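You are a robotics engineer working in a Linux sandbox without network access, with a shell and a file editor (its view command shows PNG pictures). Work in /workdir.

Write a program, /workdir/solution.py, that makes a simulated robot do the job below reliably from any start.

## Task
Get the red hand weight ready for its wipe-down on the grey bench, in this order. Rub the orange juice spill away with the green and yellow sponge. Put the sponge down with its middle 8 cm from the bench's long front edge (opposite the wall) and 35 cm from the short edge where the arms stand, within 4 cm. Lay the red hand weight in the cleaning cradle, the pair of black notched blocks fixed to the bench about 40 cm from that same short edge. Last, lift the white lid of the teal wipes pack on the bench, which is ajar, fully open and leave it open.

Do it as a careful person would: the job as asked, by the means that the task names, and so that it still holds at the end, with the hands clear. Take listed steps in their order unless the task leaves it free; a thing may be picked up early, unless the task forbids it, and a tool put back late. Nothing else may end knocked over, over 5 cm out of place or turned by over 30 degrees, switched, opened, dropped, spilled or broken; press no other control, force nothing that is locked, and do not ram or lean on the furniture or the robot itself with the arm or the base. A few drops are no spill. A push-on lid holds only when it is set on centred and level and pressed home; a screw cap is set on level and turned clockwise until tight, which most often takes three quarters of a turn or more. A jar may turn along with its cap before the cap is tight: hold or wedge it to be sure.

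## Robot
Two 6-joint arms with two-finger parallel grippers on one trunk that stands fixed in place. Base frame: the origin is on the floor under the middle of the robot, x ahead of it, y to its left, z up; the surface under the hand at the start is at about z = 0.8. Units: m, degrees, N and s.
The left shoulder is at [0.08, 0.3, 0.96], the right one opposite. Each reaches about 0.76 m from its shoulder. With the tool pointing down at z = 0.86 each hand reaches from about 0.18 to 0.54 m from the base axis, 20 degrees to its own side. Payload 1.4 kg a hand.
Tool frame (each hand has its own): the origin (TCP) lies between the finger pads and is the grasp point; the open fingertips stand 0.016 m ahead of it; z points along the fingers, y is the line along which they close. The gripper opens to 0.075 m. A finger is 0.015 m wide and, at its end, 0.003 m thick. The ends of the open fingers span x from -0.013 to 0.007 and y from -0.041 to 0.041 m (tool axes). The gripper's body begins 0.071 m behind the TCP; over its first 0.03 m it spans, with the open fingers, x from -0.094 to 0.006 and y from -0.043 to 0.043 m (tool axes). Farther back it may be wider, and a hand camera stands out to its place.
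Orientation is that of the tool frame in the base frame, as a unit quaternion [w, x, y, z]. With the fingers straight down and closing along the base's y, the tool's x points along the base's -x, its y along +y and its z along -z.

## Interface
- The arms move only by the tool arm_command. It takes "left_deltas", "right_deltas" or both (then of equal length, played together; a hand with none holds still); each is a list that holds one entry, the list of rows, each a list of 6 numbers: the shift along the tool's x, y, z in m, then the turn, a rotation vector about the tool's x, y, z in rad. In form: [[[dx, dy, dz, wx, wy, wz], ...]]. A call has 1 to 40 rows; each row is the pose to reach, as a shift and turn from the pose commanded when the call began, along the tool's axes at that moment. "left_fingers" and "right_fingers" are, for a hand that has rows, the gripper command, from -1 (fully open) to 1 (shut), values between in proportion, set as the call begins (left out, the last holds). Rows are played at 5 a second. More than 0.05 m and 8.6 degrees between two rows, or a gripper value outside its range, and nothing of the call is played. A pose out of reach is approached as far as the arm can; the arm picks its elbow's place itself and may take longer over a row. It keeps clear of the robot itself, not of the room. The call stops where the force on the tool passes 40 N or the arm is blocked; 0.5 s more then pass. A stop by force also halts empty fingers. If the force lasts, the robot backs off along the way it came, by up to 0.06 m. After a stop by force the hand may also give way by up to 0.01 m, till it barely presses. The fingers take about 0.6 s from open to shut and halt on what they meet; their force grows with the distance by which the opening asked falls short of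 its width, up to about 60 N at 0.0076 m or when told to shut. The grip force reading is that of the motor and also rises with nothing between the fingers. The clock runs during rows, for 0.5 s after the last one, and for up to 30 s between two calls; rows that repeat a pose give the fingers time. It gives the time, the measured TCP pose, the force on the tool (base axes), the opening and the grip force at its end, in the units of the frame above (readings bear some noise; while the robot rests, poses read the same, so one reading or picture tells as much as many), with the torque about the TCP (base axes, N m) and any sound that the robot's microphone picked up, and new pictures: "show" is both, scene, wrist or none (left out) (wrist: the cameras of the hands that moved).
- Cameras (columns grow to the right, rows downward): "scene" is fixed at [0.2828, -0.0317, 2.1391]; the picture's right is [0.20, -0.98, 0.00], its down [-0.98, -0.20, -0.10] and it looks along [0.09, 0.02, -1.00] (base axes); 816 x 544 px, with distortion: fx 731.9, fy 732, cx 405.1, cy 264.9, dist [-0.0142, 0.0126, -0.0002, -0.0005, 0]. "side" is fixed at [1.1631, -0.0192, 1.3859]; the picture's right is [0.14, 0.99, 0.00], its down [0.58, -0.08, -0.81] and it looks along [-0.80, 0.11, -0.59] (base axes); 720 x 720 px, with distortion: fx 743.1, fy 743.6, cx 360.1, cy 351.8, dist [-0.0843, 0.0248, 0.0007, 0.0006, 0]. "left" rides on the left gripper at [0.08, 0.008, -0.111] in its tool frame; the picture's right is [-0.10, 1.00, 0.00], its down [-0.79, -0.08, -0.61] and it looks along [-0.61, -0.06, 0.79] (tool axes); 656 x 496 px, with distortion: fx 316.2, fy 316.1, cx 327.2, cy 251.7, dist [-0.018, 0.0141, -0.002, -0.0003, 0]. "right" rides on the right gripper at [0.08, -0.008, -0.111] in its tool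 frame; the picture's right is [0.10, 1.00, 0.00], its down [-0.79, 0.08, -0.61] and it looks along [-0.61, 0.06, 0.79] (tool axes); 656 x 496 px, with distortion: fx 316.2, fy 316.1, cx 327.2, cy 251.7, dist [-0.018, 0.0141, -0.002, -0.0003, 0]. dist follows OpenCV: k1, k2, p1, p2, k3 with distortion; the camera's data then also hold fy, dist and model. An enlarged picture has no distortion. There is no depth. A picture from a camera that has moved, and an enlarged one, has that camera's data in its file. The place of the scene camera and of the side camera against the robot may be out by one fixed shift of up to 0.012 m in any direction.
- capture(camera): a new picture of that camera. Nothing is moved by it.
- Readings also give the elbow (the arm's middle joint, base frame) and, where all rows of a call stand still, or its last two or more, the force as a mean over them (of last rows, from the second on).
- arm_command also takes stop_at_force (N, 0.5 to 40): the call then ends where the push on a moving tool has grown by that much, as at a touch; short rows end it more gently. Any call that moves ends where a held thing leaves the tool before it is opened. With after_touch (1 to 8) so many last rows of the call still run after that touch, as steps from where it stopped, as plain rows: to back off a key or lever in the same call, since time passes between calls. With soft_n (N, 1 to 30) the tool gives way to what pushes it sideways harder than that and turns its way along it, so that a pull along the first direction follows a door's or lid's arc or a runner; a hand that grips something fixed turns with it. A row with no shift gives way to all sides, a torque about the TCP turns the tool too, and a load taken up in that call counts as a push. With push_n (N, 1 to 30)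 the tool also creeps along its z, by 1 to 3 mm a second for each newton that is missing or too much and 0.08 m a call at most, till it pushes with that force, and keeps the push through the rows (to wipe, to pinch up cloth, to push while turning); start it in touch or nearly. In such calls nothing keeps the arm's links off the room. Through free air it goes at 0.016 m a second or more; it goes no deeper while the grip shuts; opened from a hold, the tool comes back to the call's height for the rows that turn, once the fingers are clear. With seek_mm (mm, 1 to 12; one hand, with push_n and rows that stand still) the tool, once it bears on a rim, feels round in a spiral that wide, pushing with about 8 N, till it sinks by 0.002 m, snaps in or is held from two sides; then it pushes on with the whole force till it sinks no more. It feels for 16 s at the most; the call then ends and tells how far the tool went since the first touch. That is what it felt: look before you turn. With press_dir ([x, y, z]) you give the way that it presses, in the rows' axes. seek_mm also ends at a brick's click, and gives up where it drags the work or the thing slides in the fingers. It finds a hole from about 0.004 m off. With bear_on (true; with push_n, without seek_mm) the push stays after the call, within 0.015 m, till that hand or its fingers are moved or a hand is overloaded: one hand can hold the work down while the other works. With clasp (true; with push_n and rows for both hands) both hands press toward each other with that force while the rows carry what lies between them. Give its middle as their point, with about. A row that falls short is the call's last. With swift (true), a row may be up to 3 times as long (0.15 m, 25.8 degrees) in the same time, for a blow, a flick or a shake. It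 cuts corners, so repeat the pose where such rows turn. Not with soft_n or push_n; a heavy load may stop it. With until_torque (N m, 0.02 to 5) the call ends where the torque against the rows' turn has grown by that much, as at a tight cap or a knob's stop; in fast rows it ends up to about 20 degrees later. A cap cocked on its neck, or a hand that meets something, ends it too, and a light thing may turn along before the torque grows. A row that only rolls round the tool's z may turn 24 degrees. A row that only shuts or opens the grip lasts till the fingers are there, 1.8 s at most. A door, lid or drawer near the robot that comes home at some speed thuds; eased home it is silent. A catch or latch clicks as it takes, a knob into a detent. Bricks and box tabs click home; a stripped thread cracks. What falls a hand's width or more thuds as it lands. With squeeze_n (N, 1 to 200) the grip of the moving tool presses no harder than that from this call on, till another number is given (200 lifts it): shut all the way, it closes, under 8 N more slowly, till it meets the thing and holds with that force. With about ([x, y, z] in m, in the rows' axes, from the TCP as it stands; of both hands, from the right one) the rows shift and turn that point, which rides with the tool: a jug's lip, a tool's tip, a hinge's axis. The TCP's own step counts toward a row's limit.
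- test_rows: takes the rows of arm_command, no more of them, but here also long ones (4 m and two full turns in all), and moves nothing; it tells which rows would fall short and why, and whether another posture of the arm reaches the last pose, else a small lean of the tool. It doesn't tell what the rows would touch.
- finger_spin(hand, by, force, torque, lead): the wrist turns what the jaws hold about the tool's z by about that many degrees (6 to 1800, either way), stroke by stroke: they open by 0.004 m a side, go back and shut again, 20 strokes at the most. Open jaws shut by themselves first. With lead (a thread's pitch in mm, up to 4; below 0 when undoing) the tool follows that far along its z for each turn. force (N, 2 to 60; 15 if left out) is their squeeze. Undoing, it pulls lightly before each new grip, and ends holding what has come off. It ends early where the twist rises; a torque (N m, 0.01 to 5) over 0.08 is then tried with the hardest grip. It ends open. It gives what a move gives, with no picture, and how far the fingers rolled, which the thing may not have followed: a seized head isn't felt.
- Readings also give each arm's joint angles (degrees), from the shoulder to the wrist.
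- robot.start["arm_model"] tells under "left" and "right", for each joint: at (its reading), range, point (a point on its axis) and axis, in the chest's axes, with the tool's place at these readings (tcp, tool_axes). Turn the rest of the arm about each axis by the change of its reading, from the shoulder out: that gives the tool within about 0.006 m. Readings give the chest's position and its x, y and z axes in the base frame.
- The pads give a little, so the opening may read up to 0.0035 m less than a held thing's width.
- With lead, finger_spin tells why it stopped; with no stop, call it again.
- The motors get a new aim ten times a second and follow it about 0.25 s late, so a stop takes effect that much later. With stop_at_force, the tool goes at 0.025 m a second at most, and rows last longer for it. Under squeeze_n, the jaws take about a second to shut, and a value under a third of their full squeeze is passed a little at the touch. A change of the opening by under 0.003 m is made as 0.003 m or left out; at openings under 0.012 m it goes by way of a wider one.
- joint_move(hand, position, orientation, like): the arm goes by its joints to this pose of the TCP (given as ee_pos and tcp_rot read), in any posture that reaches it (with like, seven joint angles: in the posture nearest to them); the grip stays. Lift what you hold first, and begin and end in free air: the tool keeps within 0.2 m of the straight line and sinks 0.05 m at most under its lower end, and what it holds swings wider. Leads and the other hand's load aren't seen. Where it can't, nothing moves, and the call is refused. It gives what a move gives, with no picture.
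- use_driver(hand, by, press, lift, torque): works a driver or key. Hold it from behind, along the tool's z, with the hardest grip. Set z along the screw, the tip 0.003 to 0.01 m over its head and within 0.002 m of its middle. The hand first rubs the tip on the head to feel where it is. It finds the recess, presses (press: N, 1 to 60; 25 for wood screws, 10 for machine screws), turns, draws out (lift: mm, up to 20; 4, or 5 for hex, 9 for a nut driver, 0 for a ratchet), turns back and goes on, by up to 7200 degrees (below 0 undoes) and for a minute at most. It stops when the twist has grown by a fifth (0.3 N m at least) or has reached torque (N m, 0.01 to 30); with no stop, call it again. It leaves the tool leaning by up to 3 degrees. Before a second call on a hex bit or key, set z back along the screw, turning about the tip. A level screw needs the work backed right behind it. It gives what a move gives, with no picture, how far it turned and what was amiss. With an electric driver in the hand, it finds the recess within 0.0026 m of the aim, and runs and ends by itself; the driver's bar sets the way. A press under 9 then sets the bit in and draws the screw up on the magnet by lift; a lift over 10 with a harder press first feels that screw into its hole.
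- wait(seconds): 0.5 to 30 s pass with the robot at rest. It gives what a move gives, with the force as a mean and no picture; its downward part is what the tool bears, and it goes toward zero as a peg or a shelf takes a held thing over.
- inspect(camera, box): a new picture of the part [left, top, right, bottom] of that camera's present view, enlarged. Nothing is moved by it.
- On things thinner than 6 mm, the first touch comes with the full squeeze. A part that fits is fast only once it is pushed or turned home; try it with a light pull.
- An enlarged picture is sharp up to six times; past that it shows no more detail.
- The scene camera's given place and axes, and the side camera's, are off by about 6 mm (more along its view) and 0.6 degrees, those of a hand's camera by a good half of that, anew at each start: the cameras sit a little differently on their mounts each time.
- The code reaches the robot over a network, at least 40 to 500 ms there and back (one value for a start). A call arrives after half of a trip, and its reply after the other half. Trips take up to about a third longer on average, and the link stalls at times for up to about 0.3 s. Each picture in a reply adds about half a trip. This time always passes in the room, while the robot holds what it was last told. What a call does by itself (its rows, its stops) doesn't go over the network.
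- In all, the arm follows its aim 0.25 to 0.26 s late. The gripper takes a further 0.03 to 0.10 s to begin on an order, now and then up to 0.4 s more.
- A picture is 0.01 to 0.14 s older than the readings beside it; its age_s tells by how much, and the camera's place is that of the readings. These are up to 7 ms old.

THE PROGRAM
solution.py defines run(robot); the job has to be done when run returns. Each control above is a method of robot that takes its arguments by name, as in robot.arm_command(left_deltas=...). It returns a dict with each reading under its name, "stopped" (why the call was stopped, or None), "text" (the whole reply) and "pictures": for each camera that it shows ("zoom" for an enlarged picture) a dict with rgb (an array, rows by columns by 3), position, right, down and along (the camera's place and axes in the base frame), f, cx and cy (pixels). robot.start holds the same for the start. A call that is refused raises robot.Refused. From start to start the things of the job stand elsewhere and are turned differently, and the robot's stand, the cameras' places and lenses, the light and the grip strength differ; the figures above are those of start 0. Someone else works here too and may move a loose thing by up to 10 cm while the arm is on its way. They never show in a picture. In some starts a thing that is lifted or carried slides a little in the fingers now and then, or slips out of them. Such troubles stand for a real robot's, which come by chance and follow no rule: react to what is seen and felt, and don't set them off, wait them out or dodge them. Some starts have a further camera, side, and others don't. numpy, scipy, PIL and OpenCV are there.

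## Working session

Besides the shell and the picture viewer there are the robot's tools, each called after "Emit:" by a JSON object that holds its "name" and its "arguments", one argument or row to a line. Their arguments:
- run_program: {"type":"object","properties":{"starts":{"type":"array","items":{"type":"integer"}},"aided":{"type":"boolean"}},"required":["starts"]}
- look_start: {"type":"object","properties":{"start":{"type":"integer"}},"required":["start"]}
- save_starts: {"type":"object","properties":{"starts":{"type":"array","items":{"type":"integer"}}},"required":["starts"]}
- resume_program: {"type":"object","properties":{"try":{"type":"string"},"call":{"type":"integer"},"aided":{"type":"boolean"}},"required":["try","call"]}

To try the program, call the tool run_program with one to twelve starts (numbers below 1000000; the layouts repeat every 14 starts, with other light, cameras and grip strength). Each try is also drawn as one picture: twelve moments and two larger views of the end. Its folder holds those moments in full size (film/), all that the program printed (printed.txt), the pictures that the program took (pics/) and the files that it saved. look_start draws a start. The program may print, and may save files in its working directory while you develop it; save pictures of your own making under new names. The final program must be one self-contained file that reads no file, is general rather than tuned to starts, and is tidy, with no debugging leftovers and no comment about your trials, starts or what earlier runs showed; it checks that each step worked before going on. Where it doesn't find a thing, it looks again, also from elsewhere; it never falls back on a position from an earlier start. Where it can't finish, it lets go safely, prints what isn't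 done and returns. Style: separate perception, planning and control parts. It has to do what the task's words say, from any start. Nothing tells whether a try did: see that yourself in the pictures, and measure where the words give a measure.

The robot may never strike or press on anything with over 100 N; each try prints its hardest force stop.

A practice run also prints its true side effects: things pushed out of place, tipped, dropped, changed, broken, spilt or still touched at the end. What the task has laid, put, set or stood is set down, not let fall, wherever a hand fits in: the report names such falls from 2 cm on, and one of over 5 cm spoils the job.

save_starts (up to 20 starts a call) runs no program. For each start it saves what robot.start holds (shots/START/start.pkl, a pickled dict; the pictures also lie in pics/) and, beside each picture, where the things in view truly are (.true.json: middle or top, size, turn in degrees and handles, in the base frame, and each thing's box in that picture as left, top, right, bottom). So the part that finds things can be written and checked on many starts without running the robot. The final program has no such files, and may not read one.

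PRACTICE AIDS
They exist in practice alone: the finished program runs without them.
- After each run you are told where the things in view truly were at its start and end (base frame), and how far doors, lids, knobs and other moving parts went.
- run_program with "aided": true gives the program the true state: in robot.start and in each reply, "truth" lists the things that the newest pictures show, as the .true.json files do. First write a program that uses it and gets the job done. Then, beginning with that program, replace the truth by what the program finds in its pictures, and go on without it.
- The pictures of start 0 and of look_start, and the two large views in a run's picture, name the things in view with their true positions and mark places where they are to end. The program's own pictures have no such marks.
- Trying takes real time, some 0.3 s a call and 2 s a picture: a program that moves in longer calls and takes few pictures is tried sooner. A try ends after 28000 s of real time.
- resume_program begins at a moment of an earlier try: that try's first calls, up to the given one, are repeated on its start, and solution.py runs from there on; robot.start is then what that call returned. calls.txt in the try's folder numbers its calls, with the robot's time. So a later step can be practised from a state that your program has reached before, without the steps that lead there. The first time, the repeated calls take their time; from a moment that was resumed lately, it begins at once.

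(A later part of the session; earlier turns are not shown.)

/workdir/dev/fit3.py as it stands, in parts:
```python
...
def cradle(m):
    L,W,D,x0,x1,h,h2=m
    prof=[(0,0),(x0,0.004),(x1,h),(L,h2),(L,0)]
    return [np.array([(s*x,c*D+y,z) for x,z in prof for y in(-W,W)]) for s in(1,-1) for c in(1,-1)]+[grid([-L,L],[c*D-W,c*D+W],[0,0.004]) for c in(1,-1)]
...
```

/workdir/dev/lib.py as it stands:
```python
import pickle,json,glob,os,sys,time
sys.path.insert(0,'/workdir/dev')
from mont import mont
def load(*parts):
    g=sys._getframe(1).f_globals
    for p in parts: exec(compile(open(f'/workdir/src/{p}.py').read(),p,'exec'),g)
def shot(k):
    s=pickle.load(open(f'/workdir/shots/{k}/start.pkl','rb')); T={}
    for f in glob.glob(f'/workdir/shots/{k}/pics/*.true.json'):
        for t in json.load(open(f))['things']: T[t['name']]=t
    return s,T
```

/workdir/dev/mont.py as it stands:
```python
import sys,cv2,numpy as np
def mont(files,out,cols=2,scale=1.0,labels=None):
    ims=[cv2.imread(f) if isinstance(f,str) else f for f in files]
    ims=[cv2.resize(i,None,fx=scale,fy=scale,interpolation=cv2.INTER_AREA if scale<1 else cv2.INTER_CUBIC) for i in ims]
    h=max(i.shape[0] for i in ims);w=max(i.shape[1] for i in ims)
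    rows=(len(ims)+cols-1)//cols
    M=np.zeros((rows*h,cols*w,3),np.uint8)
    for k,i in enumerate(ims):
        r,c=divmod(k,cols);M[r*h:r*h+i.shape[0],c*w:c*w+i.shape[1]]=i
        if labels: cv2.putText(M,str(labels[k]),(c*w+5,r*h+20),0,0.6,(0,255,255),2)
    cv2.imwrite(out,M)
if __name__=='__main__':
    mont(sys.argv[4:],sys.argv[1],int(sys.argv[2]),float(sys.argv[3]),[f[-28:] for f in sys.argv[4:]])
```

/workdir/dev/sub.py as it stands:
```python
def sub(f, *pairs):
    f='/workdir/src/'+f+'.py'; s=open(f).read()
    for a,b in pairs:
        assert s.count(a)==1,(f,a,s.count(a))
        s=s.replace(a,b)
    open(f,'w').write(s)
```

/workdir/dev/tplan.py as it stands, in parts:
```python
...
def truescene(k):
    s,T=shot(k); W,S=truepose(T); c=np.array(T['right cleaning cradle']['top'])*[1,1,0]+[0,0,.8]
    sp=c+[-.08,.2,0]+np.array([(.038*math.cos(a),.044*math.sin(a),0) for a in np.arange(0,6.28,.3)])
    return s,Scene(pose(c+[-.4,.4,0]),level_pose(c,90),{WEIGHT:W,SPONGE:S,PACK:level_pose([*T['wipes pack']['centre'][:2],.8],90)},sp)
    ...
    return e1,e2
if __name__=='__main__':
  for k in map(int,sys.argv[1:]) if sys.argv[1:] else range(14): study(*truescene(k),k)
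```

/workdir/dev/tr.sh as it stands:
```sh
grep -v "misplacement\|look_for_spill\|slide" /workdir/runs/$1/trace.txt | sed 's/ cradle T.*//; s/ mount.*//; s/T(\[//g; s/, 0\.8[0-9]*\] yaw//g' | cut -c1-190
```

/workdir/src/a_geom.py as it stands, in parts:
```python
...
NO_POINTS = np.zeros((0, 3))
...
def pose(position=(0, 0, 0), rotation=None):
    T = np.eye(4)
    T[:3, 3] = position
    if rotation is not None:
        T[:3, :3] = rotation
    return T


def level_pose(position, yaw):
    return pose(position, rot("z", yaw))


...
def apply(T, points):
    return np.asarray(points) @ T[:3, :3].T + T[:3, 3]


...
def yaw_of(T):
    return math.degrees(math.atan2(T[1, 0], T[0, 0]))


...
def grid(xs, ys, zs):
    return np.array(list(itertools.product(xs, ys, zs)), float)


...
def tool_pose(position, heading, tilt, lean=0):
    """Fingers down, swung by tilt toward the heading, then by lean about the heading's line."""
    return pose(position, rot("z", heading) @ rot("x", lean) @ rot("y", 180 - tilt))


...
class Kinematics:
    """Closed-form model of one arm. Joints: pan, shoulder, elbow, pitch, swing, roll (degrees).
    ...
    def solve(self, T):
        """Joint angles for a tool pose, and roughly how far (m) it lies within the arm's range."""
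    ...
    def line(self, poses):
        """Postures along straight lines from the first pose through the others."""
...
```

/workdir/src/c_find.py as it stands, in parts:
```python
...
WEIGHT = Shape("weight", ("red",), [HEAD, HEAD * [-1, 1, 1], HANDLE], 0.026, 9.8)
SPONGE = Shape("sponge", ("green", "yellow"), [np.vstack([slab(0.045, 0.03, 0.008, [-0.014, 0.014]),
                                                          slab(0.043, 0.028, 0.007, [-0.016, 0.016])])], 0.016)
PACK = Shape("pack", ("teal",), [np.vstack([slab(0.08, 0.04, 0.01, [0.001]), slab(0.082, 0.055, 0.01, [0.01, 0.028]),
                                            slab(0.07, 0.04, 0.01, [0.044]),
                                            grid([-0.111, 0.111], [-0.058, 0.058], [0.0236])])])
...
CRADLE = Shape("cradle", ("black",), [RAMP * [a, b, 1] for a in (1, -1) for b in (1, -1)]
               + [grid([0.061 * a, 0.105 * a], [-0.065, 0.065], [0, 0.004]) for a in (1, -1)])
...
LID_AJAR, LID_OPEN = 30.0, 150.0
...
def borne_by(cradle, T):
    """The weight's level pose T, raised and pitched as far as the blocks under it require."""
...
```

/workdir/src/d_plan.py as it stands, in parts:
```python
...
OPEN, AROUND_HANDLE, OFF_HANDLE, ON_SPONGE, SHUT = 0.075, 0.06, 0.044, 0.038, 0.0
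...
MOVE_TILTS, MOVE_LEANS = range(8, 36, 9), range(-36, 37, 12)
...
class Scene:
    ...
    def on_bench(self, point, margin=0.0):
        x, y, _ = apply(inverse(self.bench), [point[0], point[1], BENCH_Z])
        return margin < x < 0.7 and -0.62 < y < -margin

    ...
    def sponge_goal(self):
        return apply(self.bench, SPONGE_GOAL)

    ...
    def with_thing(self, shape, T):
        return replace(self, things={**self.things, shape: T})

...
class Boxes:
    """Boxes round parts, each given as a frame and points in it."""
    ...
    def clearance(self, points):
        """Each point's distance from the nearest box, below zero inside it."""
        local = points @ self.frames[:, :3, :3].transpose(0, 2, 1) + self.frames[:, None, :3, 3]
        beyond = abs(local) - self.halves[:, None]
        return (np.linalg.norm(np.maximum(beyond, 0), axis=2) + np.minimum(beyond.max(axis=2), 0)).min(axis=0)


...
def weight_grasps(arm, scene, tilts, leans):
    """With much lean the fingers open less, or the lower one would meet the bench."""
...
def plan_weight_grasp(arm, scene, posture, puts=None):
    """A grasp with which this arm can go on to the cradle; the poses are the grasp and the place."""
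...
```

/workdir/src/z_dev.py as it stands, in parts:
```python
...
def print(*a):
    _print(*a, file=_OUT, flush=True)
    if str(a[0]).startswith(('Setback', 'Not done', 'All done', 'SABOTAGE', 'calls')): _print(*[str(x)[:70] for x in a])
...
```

```bash
cd /workdir; sh dev/tr.sh 041_start317 | cut -c1-170 | grep -v "sight err" | head -24;  sed -n '1,22p' runs/041_start317/calls.txt | tr '\n' ';'; cat dev/showcalls.py | head -30
```

```text
   [3] survey sponge 0.381, 0.168 61) weight 0.415, 0.051 -180) pack 0.426, -0.146 90)
[3|6s] use_sponge
[3|6s] bring_weight right .
   [10] approach Plan(0.86 t8 l12) q [38. 55. 60. 53. -8. 40.] tilt 14
   [13] grasp p [0.416 0.053 0.826] F [2.5, 0.9, 2.3] w 0.0284 g 55.8 off [ 0.7  2.1 -1.5] [0.5 0.1 0. ]
   [14] check_landed p [ 0.556 -0.228  0.827] F [-8.6, 0.3, -4.2] w 0.029 g 56.0 off [ 2.5 -1.8 -1.4] [-0.5 -0.1 -0.2] q [ 5. 52. 65. 54.  6. 87.]
   [19] survey sponge 0.381, 0.167 61) weight 0.558, -0.222 99) pack 0.426, -0.146 90)
[19|58s] use_sponge
   [26] approach Plan(0.50 t0.0 l0.0) q [-35.  24. 111.  44. -34. -90.] tilt 35
   [33] grasp p [0.373 0.155 0.821] F [0.2, -1.3, 1.8] w 0.0392 g 7.2 off [ 0.2  1.  -2.4] [ 0.3 -0.  -0.1]
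[33|82s] wipe left 4
   [34] check_landed p [0.607 0.13  0.818] F [1.2, -1.4, 4.8] w 0.0392 g 6.9 off [-0.7  1.6 -4.6] [0.2 0.2 0. ] q [-18.  54.  65.  26.   0.  -1.]
   [40] check_landed p [0.614 0.164 0.821] F [-8.1, 2.1, 2.1] w 0.0392 g 6.7 off [-0.4  1.7 -2.1] [0.2 0.1 0.2] q [-14.  53.  66.  26.  -0.  -1.]
   [45] survey sponge 0.637, 0.157 170) weight 0.558, -0.222 99) pack 0.426, -0.146 90)
[46|126s] cradle_weight
[46|126s] bring_weight right .
   [53] approach Plan(0.56 t10 l12) q [ 5. 50. 68. 51.  6. 88.] tilt 16
   [56] grasp p [ 0.557 -0.222  0.824] F [3.2, 1.7, 2.3] w 0.0283 g 56.1 off [-0.6 -0.6 -3.8] [ 0.   0.  -0.1]
   [57] check_landed p [ 0.674 -0.158  0.833] F [6.6, 1.1, -1.2] w 0.0284 g 55.7 off [0.2 1.9 1.2] [-0.2 -0.1  1.4] q [ 15.  59.  61.  20.  -3. -77.]
   [58] measure_overhang None
   [63] survey sponge 0.637, 0.157 170) weight 0.677, -0.171 90) pack 0.426, -0.146 90)
[64|170s] open_lid
   [80] survey sponge 0.637, 0.157 170) weight 0.677, -0.17 90) pack 0.428, -0.146 90)
   [82] measure_lid 150.0
1 3.8 s arm_command;2 6.2 s arm_command;3 6.5 s capture;4 22.4 s arm_command;5 26.4 s arm_command;6 26.7 s capture;7 28.0 s capture;8 31.3 s arm_command;9 31.6 s capture;10 32.7 s capture;11 35.7 s arm_command;12 37.5 s arm_command;13 39.3 s arm_command;14 48.8 s arm_command;15 49.8 s arm_command;16 51.6 s arm_command;17 54.6 s arm_command;18 58.2 s arm_command;19 58.5 s capture;20 61.5 s arm_command;21 65.6 s arm_command;22 65.9 s capture;from lib import *
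load('a_geom')
class U(pickle.Unpickler):
    def find_class(self,m,n):
        try: return super().find_class(m,n)
        except Exception: return object
L=U(open(f'../runs/{sys.argv[1]}/log.pkl','rb')).load()
a,b=int(sys.argv[2]),int(sys.argv[3])
for e in L:
    if e['kind']=='arm_command' and a<=e['n']<=b:
        side='left' if 'left_deltas' in e['args'] else 'right'; r=e['read']
        print(e['n'],side,'rows',len(e['args'][side+'_deltas'][0]),'fing',e['args'].get(side+'_fingers'),'t',r['clock'],'p',r[side+'_ee_pos'],'w',r[side+'_width'],'g',r[side+'_finger_force'],'F',r[side+'_wrist_force'],'|',r.get('stopped'))
        if len(sys.argv)>4: print(e['text'])
```

```bash
cd /workdir/dev; cat > tcover.py <<'E'
from tplan import *
import random,os
from multiprocessing import Pool
BODY=np.vstack([grid(np.linspace(-.083,-.046,3),[-.028,0,.028],[-.005]),grid(np.linspace(.046,.083,3),[-.028,0,.028],[-.005]),grid(np.linspace(-.04,.04,5),[-.014,.014],[0])])
def one(i):
    rng=random.Random(i); k=[0,5,9,8][i%4]; s,sc=truescene(k); L,R=Kinematics(s,'left'),Kinematics(s,'right')
    for K in (L,R): K.error=np.r_[[rng.gauss(0,.008) for _ in range(3)],[rng.gauss(0,.04) for _ in range(3)]]
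    sc=replace(sc.with_thing(SPONGE,level_pose(sc.sponge_goal(),-5)),spill=NO_POINTS); c=sc.cradle[:3,3]
    solid=Boxes([(sc.cradle,p) for p in CRADLE.parts]+[(sc.things[x],x.parts[0]) for x in (SPONGE,PACK)]+[(pose([c[0]+dx,c[1]+dy,.8]),grid([-r,r],[-r,r],[0,.1])) for dx,dy,r in ((-.32,-.27,.04),(-.2,-.27,.035))])
    while 1:
        T=level_pose([c[0]+rng.uniform(-.37,.0),c[1]+rng.uniform(-.1,.36),.826],rng.uniform(0,180)); p=apply(T,BODY)
        if solid.clearance(p).min()>0 and all(sc.on_bench(x,-.01) for x in p): break
    sc=sc.with_thing(WEIGHT,T); qr=R.solve(tool_pose([.3,-.3,1.02],0,20))[0]
    d=plan_weight_grasp(R,sc,qr).ease
    g=[max([x.ease for x in weight_grasps(K,sc,MOVE_TILTS,MOVE_LEANS)],default=-1) for K in (L,R)] if d<.3 else [0,0]
    return k,*(T[:2,3]-c[:2]),yaw_of(T),max(d,-1),*g,Boxes([(sc.things[PACK],PACK.parts[0])]).clearance(p).min(),i
if __name__=='__main__':
    with Pool(2) as pool: r=np.array(pool.map(one,range(int(sys.argv[1])),4))
    np.save(sys.argv[2],r); best=r[:,4:7].max(axis=1)
    print('n',len(r),'fail',(best<.04).sum(),'low',((best>=.04)&(best<.2)).sum())
    im=np.full((620,760,3),255,np.uint8); px=lambda x,y:(int(540-y*1200),int(80-x*1200))
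    for a,b in (((-.305,-.096),(-.195,.126)),((-.065,.061),(.065,.105)),((-.065,-.105),(.065,-.061)),((-.095,.29),(-.005,.35)),((-.4,.4),(.1,-.2))): cv2.rectangle(im,px(*a),px(*b),(0,0,0),1)
    for row,b in sorted(zip(r.tolist(),best),key=lambda z:-z[1]):
        u=np.array([math.cos(math.radians(row[3])),math.sin(math.radians(row[3]))])*.02; m=np.array(row[1:3])
        cv2.line(im,px(*(m-u)),px(*(m+u)),(0,0,255) if b<.04 else (0,160,255) if b<.2 else (190,230,190),2 if b<.2 else 1)
    cv2.imwrite('/tmp/cover.png',im)
E
time OMP_NUM_THREADS=1 timeout 560 python3 tcover.py 600 /tmp/cov0.npy
```

```text
n 600 fail 65 low 14
real	2m31.730s
user	4m48.914s
sys	0m3.466s
```

View /tmp/cover.png

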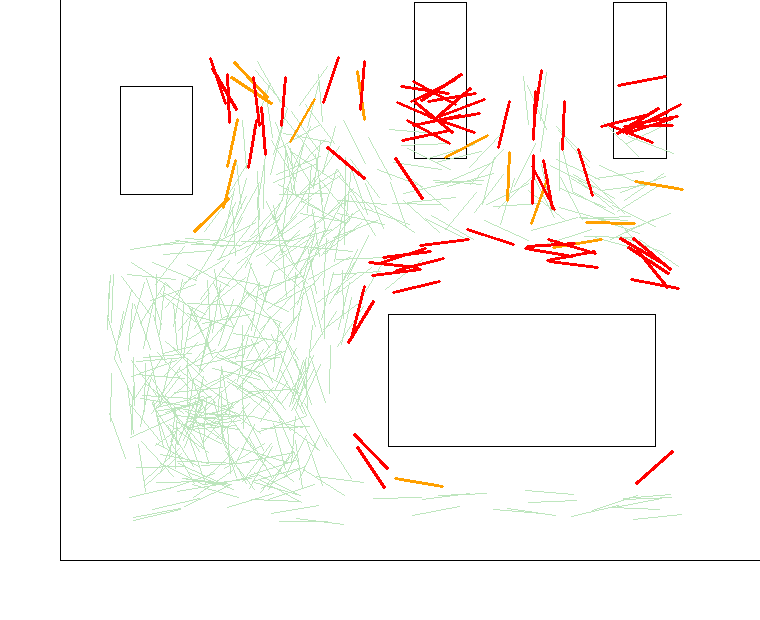

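```bash
cd /workdir/dev; cat > /tmp/slips.py <<'E'
import sys; sys.path.insert(0,'/workdir/dev')
from lib import *
import glob,re
load('a_geom')
class U(pickle.Unpickler):
    def find_class(self,m,n):
        try: return super().find_class(m,n)
        except Exception: return object
for r in sorted(glob.glob('/workdir/runs/0[234]*_start*')):
    try: t=open(r+'/trace.txt').read()
    except: continue
    if 'left the tool' not in t or 'SABOTAGE' in t: continue
    L=U(open(r+'/log.pkl','rb')).load(); prev={}
    for e in L:
        if e['kind']=='arm_command':
            side='left' if 'left_deltas' in e['args'] else 'right'; rd=e['read']; m=re.search(r'row (\d+).*left the tool',e.get('text') or '')
            rows=len(e['args'][side+'_deltas'][0])
            if m and rows>6 and side in prev and prev[side][1]<.033:
                d=np.array(rd[side+'_ee_pos'])-prev[side][0]
                print(r[14:],side[0],f'row {m.group(1)}/{rows} moved {np.linalg.norm(d[:2]):.3f} up {d[2]:.3f}')
            prev[side]=(np.array(rd[side+'_ee_pos']),rd[side+'_width'])
E
python3 /tmp/slips.py
```

```text
029_start1018 r row 9/40 moved 0.034 up 0.195
030_start1016 r row 12/40 moved 0.104 up 0.149
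030_start1016 r row 16/21 moved 0.038 up 0.075
030_start47 l row 10/33 moved 0.018 up 0.069
030_start48 l row 8/39 moved 0.031 up 0.093
030_start48 r row 10/40 moved 0.039 up 0.203
031_start56 r row 10/40 moved 0.039 up 0.205
031_start65 r row 8/40 moved 0.044 up 0.155
031_start65 r row 10/40 moved 0.041 up 0.163
031_start68 r row 7/40 moved 0.043 up 0.162
032_start70 r row 10/40 moved 0.061 up 0.116
032_start73 r row 8/40 moved 0.039 up 0.158
032_start74 l row 29/40 moved 0.073 up 0.103
032_start75 l row 7/31 moved 0.030 up 0.078
035_start90 r row 7/40 moved 0.030 up 0.130
035_start91 r row 7/40 moved 0.041 up 0.137
035_start91 r row 12/40 moved 0.107 up 0.177
036_start122 r row 7/40 moved 0.038 up 0.166
037_start227 r row 8/40 moved 0.032 up 0.110
038_start216 l row 9/23 moved 0.010 up 0.075
038_start216 r row 6/40 moved 0.028 up 0.111
038_start220 l row 7/15 moved 0.014 up 0.067
038_start229 l row 7/17 moved 0.022 up 0.070
```

```bash
cd /workdir/dev; cp -r ../src ../bak/src_040; python3 - <<'E'
from sub import sub
sub('d_plan',
('''    """Where things are. things maps each loose shape that lies on the bench to its pose."""
''','''    """Where things are. things maps each loose shape that lies on the bench to its pose.

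    leeway is how far the fingers may brush past the neighbours of a thing that can't be taken otherwise."""
'''),
('''    lid: float = LID_AJAR

''','''    lid: float = LID_AJAR
    leeway: float = 0.0

'''),
('''def room_of(scene, without=None):
    """What stands on the bench.

    The bench beyond the job counts as cluttered, and the lid, which a touch shuts, as larger than it is."""
    parts = [(scene.cradle, grid([-0.6, -0.21], [-0.6, 0.42], [0, 0.125])),
             (scene.cradle, grid([-0.6, -0.125], [-0.6, 0], [0, 0.02])),
             (scene.cradle, grid([-0.6, 0.14], [-0.6, -0.11], [0, 0.125]))]
''','''def room_of(scene, without=None, leeway=0.0):
    """What stands on the bench, with the cradle and the loose things made smaller by the leeway.

    The bench beyond the job counts as cluttered, and the lid, which a touch shuts, as larger than it is."""
    parts = [(T, part) for shape, T in scene.things.items() if shape is not without for part in shape.parts]
'''),
('''    parts += [(T, part) for shape, T in scene.things.items() if shape is not without for part in shape.parts]
    if without is not PACK:
''','''    parts = [(T, part - leeway * np.sign(part - part.mean(axis=0))) for T, part in parts]
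    parts += [(scene.cradle, grid([-0.6, -0.21], [-0.6, 0.42], [0, 0.125])),
              (scene.cradle, grid([-0.6, -0.125], [-0.6, 0], [0, 0.02])),
              (scene.cradle, grid([-0.6, 0.14], [-0.6, -0.11], [0, 0.125]))]
    if without is not PACK:
'''),
('''    """With much lean the fingers open less, or the lower one would meet the bench."""
    room, T = room_of(scene, WEIGHT), scene.things[WEIGHT]
    for lean in leans:
        opening = AROUND_HANDLE if abs(lean) < 28 else OFF_HANDLE
''','''    """The fingers open less in a tight place, and with much lean, where the lower one would meet the bench."""
    room, T = room_of(scene, WEIGHT, scene.leeway), scene.things[WEIGHT]
    for lean in leans:
        opening = AROUND_HANDLE if abs(lean) < 28 and not scene.leeway else OFF_HANDLE
'''))
E
cat > tcover2.py <<'E'
from tcover import *
def two(row):
    i=int(row[-1]); rng=random.Random(i); k=[0,5,9,8][i%4]; s,sc=truescene(k); L,R=Kinematics(s,'left'),Kinematics(s,'right')
    for K in (L,R): K.error=np.r_[[rng.gauss(0,.008) for _ in range(3)],[rng.gauss(0,.04) for _ in range(3)]]
    sc=replace(sc.with_thing(SPONGE,level_pose(sc.sponge_goal(),-5)),spill=NO_POINTS); c=sc.cradle[:3,3]
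    T=borne_by(sc.cradle,level_pose([c[0]+row[1],c[1]+row[2],.826],row[3])); sc=sc.with_thing(WEIGHT,T); qr=R.solve(tool_pose([.3,-.3,1.02],0,20))[0]
    o=f'{i:3d} L{k} ({row[1]:.3f},{row[2]:.3f}) yaw {row[3]:4.0f} z {T[2,3]:.3f} pk {row[7]:.3f}'
    for lee in (0,.003,.007,.012):
        sc.leeway=lee
        g=[max([x.ease for x in weight_grasps(K,sc,MOVE_TILTS,MOVE_LEANS)],default=0) for K in (L,R)]
        e=max(*g,plan_weight_grasp(R,sc,qr).ease)
        if e>.1: return lee,o+f' lee {lee} e {e:.2f}'
    g=[max([x.ease for x in weight_grasps(K,sc,[44],MOVE_LEANS)],default=0) for K in (L,R)]
    return ('t44' if max(g)>.1 else 'none'),o+f' t44 {max(g):.2f}'
if __name__=='__main__':
    r=np.load('/tmp/cov0.npy'); r=r[r[:,4:7].max(axis=1)<.04]
    with Pool(2) as pool: res=pool.map(two,r.tolist())
    import collections; print(collections.Counter(a for a,_ in res))
    for a,b in res:
        if a in ('t44','none'): print(b)
E
time OMP_NUM_THREADS=1 timeout 560 python3 tcover2.py
```

```text
Counter({'none': 20, 0.007: 18, 0.003: 13, 't44': 8, 0.012: 6})
105 L5 (-0.029,0.005) yaw  178 z 0.826 pk 0.079 t44 0.00
119 L8 (-0.136,0.080) yaw   97 z 0.826 pk 0.023 t44 0.10
149 L5 (-0.009,0.089) yaw  115 z 0.826 pk 0.126 t44 0.00
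175 L8 (-0.147,0.114) yaw  108 z 0.826 pk 0.024 t44 0.00
185 L5 (-0.035,-0.088) yaw  115 z 0.834 pk 0.097 t44 0.00
223 L8 (-0.069,0.162) yaw   50 z 0.826 pk 0.048 t44 0.00
227 L8 (-0.043,0.231) yaw    6 z 0.826 pk 0.098 t44 0.33
229 L5 (-0.038,-0.020) yaw  178 z 0.826 pk 0.070 t44 0.00
251 L8 (-0.000,0.174) yaw  161 z 0.826 pk 0.115 t44 0.00
289 L5 (-0.170,-0.096) yaw   80 z 0.826 pk 0.003 t44 0.00
305 L5 (-0.018,0.214) yaw  175 z 0.826 pk 0.112 t44 0.28
320 L0 (-0.037,0.074) yaw   71 z 0.833 pk 0.101 t44 0.00
321 L5 (-0.012,0.002) yaw  172 z 0.826 pk 0.094 t44 0.00
323 L8 (-0.082,0.109) yaw   34 z 0.826 pk 0.026 t44 0.00
337 L5 (-0.144,-0.007) yaw   81 z 0.826 pk 0.007 t44 0.00
353 L5 (-0.015,0.260) yaw    3 z 0.826 pk 0.139 t44 0.11
383 L8 (-0.087,-0.007) yaw   10 z 0.826 pk 0.018 t44 0.00
405 L5 (-0.007,0.082) yaw  123 z 0.826 pk 0.117 t44 0.00
433 L5 (-0.154,-0.028) yaw   84 z 0.826 pk 0.003 t44 0.00
448 L0 (-0.011,0.088) yaw   62 z 0.826 pk 0.117 t44 0.18
482 L9 (-0.154,0.100) yaw  104 z 0.826 pk 0.012 t44 0.53
489 L5 (-0.090,-0.003) yaw   28 z 0.826 pk 0.016 t44 0.14
507 L8 (-0.031,0.088) yaw   51 z 0.834 pk 0.087 t44 0.15
522 L9 (-0.173,0.103) yaw  103 z 0.826 pk 0.001 t44 0.10
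536 L0 (-0.031,0.070) yaw  100 z 0.830 pk 0.121 t44 0.14
537 L5 (-0.083,0.006) yaw  179 z 0.826 pk 0.026 t44 0.00
574 L9 (-0.034,0.086) yaw  102 z 0.832 pk 0.118 t44 0.00
599 L8 (-0.037,0.030) yaw  167 z 0.826 pk 0.068 t44 0.00
real	0m47.983s
user	1m27.816s
sys	0m0.672s
```

```bash
cd /workdir; ls; ls src bak; wc -l src/*.py; diff -r bak/src_040 src
```

```text
bak
dev
pics
runs
shots
solution.py
src
src_v1
start0
bak:
final_040.py
src_036
src_040

src:
a_geom.py
b_see.py
c_find.py
d_plan.py
e_arm.py
f_job.py
x_ctl0.py
x_drag.py
x_e1.py
x_e2.py
x_e3.py
x_e4.py
x_e5.py
x_e6.py
x_reg.py
x_sab.py
z_dev.py
   177 src/a_geom.py
    99 src/b_see.py
   314 src/c_find.py
   471 src/d_plan.py
   246 src/e_arm.py
   315 src/f_job.py
    59 src/x_ctl0.py
    22 src/x_drag.py
    14 src/x_e1.py
    28 src/x_e2.py
    45 src/x_e3.py
    43 src/x_e4.py
    29 src/x_e5.py
    27 src/x_e6.py
    41 src/x_reg.py
    38 src/x_sab.py
    81 src/z_dev.py
  2049 total
diff -r bak/src_040/d_plan.py src/d_plan.py
18c18,20
<     """Where things are. things maps each loose shape that lies on the bench to its pose."""
---
>     """Where things are. things maps each loose shape that lies on the bench to its pose.
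> 
>     leeway is how far the fingers may brush past the neighbours of a thing that can't be taken otherwise."""
23a26
>     leeway: float = 0.0
101,102c104,105
< def room_of(scene, without=None):
<     """What stands on the bench.
---
> def room_of(scene, without=None, leeway=0.0):
>     """What stands on the bench, with the cradle and the loose things made smaller by the leeway.
105,107c108
<     parts = [(scene.cradle, grid([-0.6, -0.21], [-0.6, 0.42], [0, 0.125])),
<              (scene.cradle, grid([-0.6, -0.125], [-0.6, 0], [0, 0.02])),
<              (scene.cradle, grid([-0.6, 0.14], [-0.6, -0.11], [0, 0.125]))]
---
>     parts = [(T, part) for shape, T in scene.things.items() if shape is not without for part in shape.parts]
112c113,116
<     parts += [(T, part) for shape, T in scene.things.items() if shape is not without for part in shape.parts]
---
>     parts = [(T, part - leeway * np.sign(part - part.mean(axis=0))) for T, part in parts]
>     parts += [(scene.cradle, grid([-0.6, -0.21], [-0.6, 0.42], [0, 0.125])),
>               (scene.cradle, grid([-0.6, -0.125], [-0.6, 0], [0, 0.02])),
>               (scene.cradle, grid([-0.6, 0.14], [-0.6, -0.11], [0, 0.125]))]
369,370c373,374
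<     """With much lean the fingers open less, or the lower one would meet the bench."""
<     room, T = room_of(scene, WEIGHT), scene.things[WEIGHT]
---
>     """The fingers open less in a tight place, and with much lean, where the lower one would meet the bench."""
>     room, T = room_of(scene, WEIGHT, scene.leeway), scene.things[WEIGHT]
372c376
<         opening = AROUND_HANDLE if abs(lean) < 28 else OFF_HANDLE
---
>         opening = AROUND_HANDLE if abs(lean) < 28 and not scene.leeway else OFF_HANDLE
```

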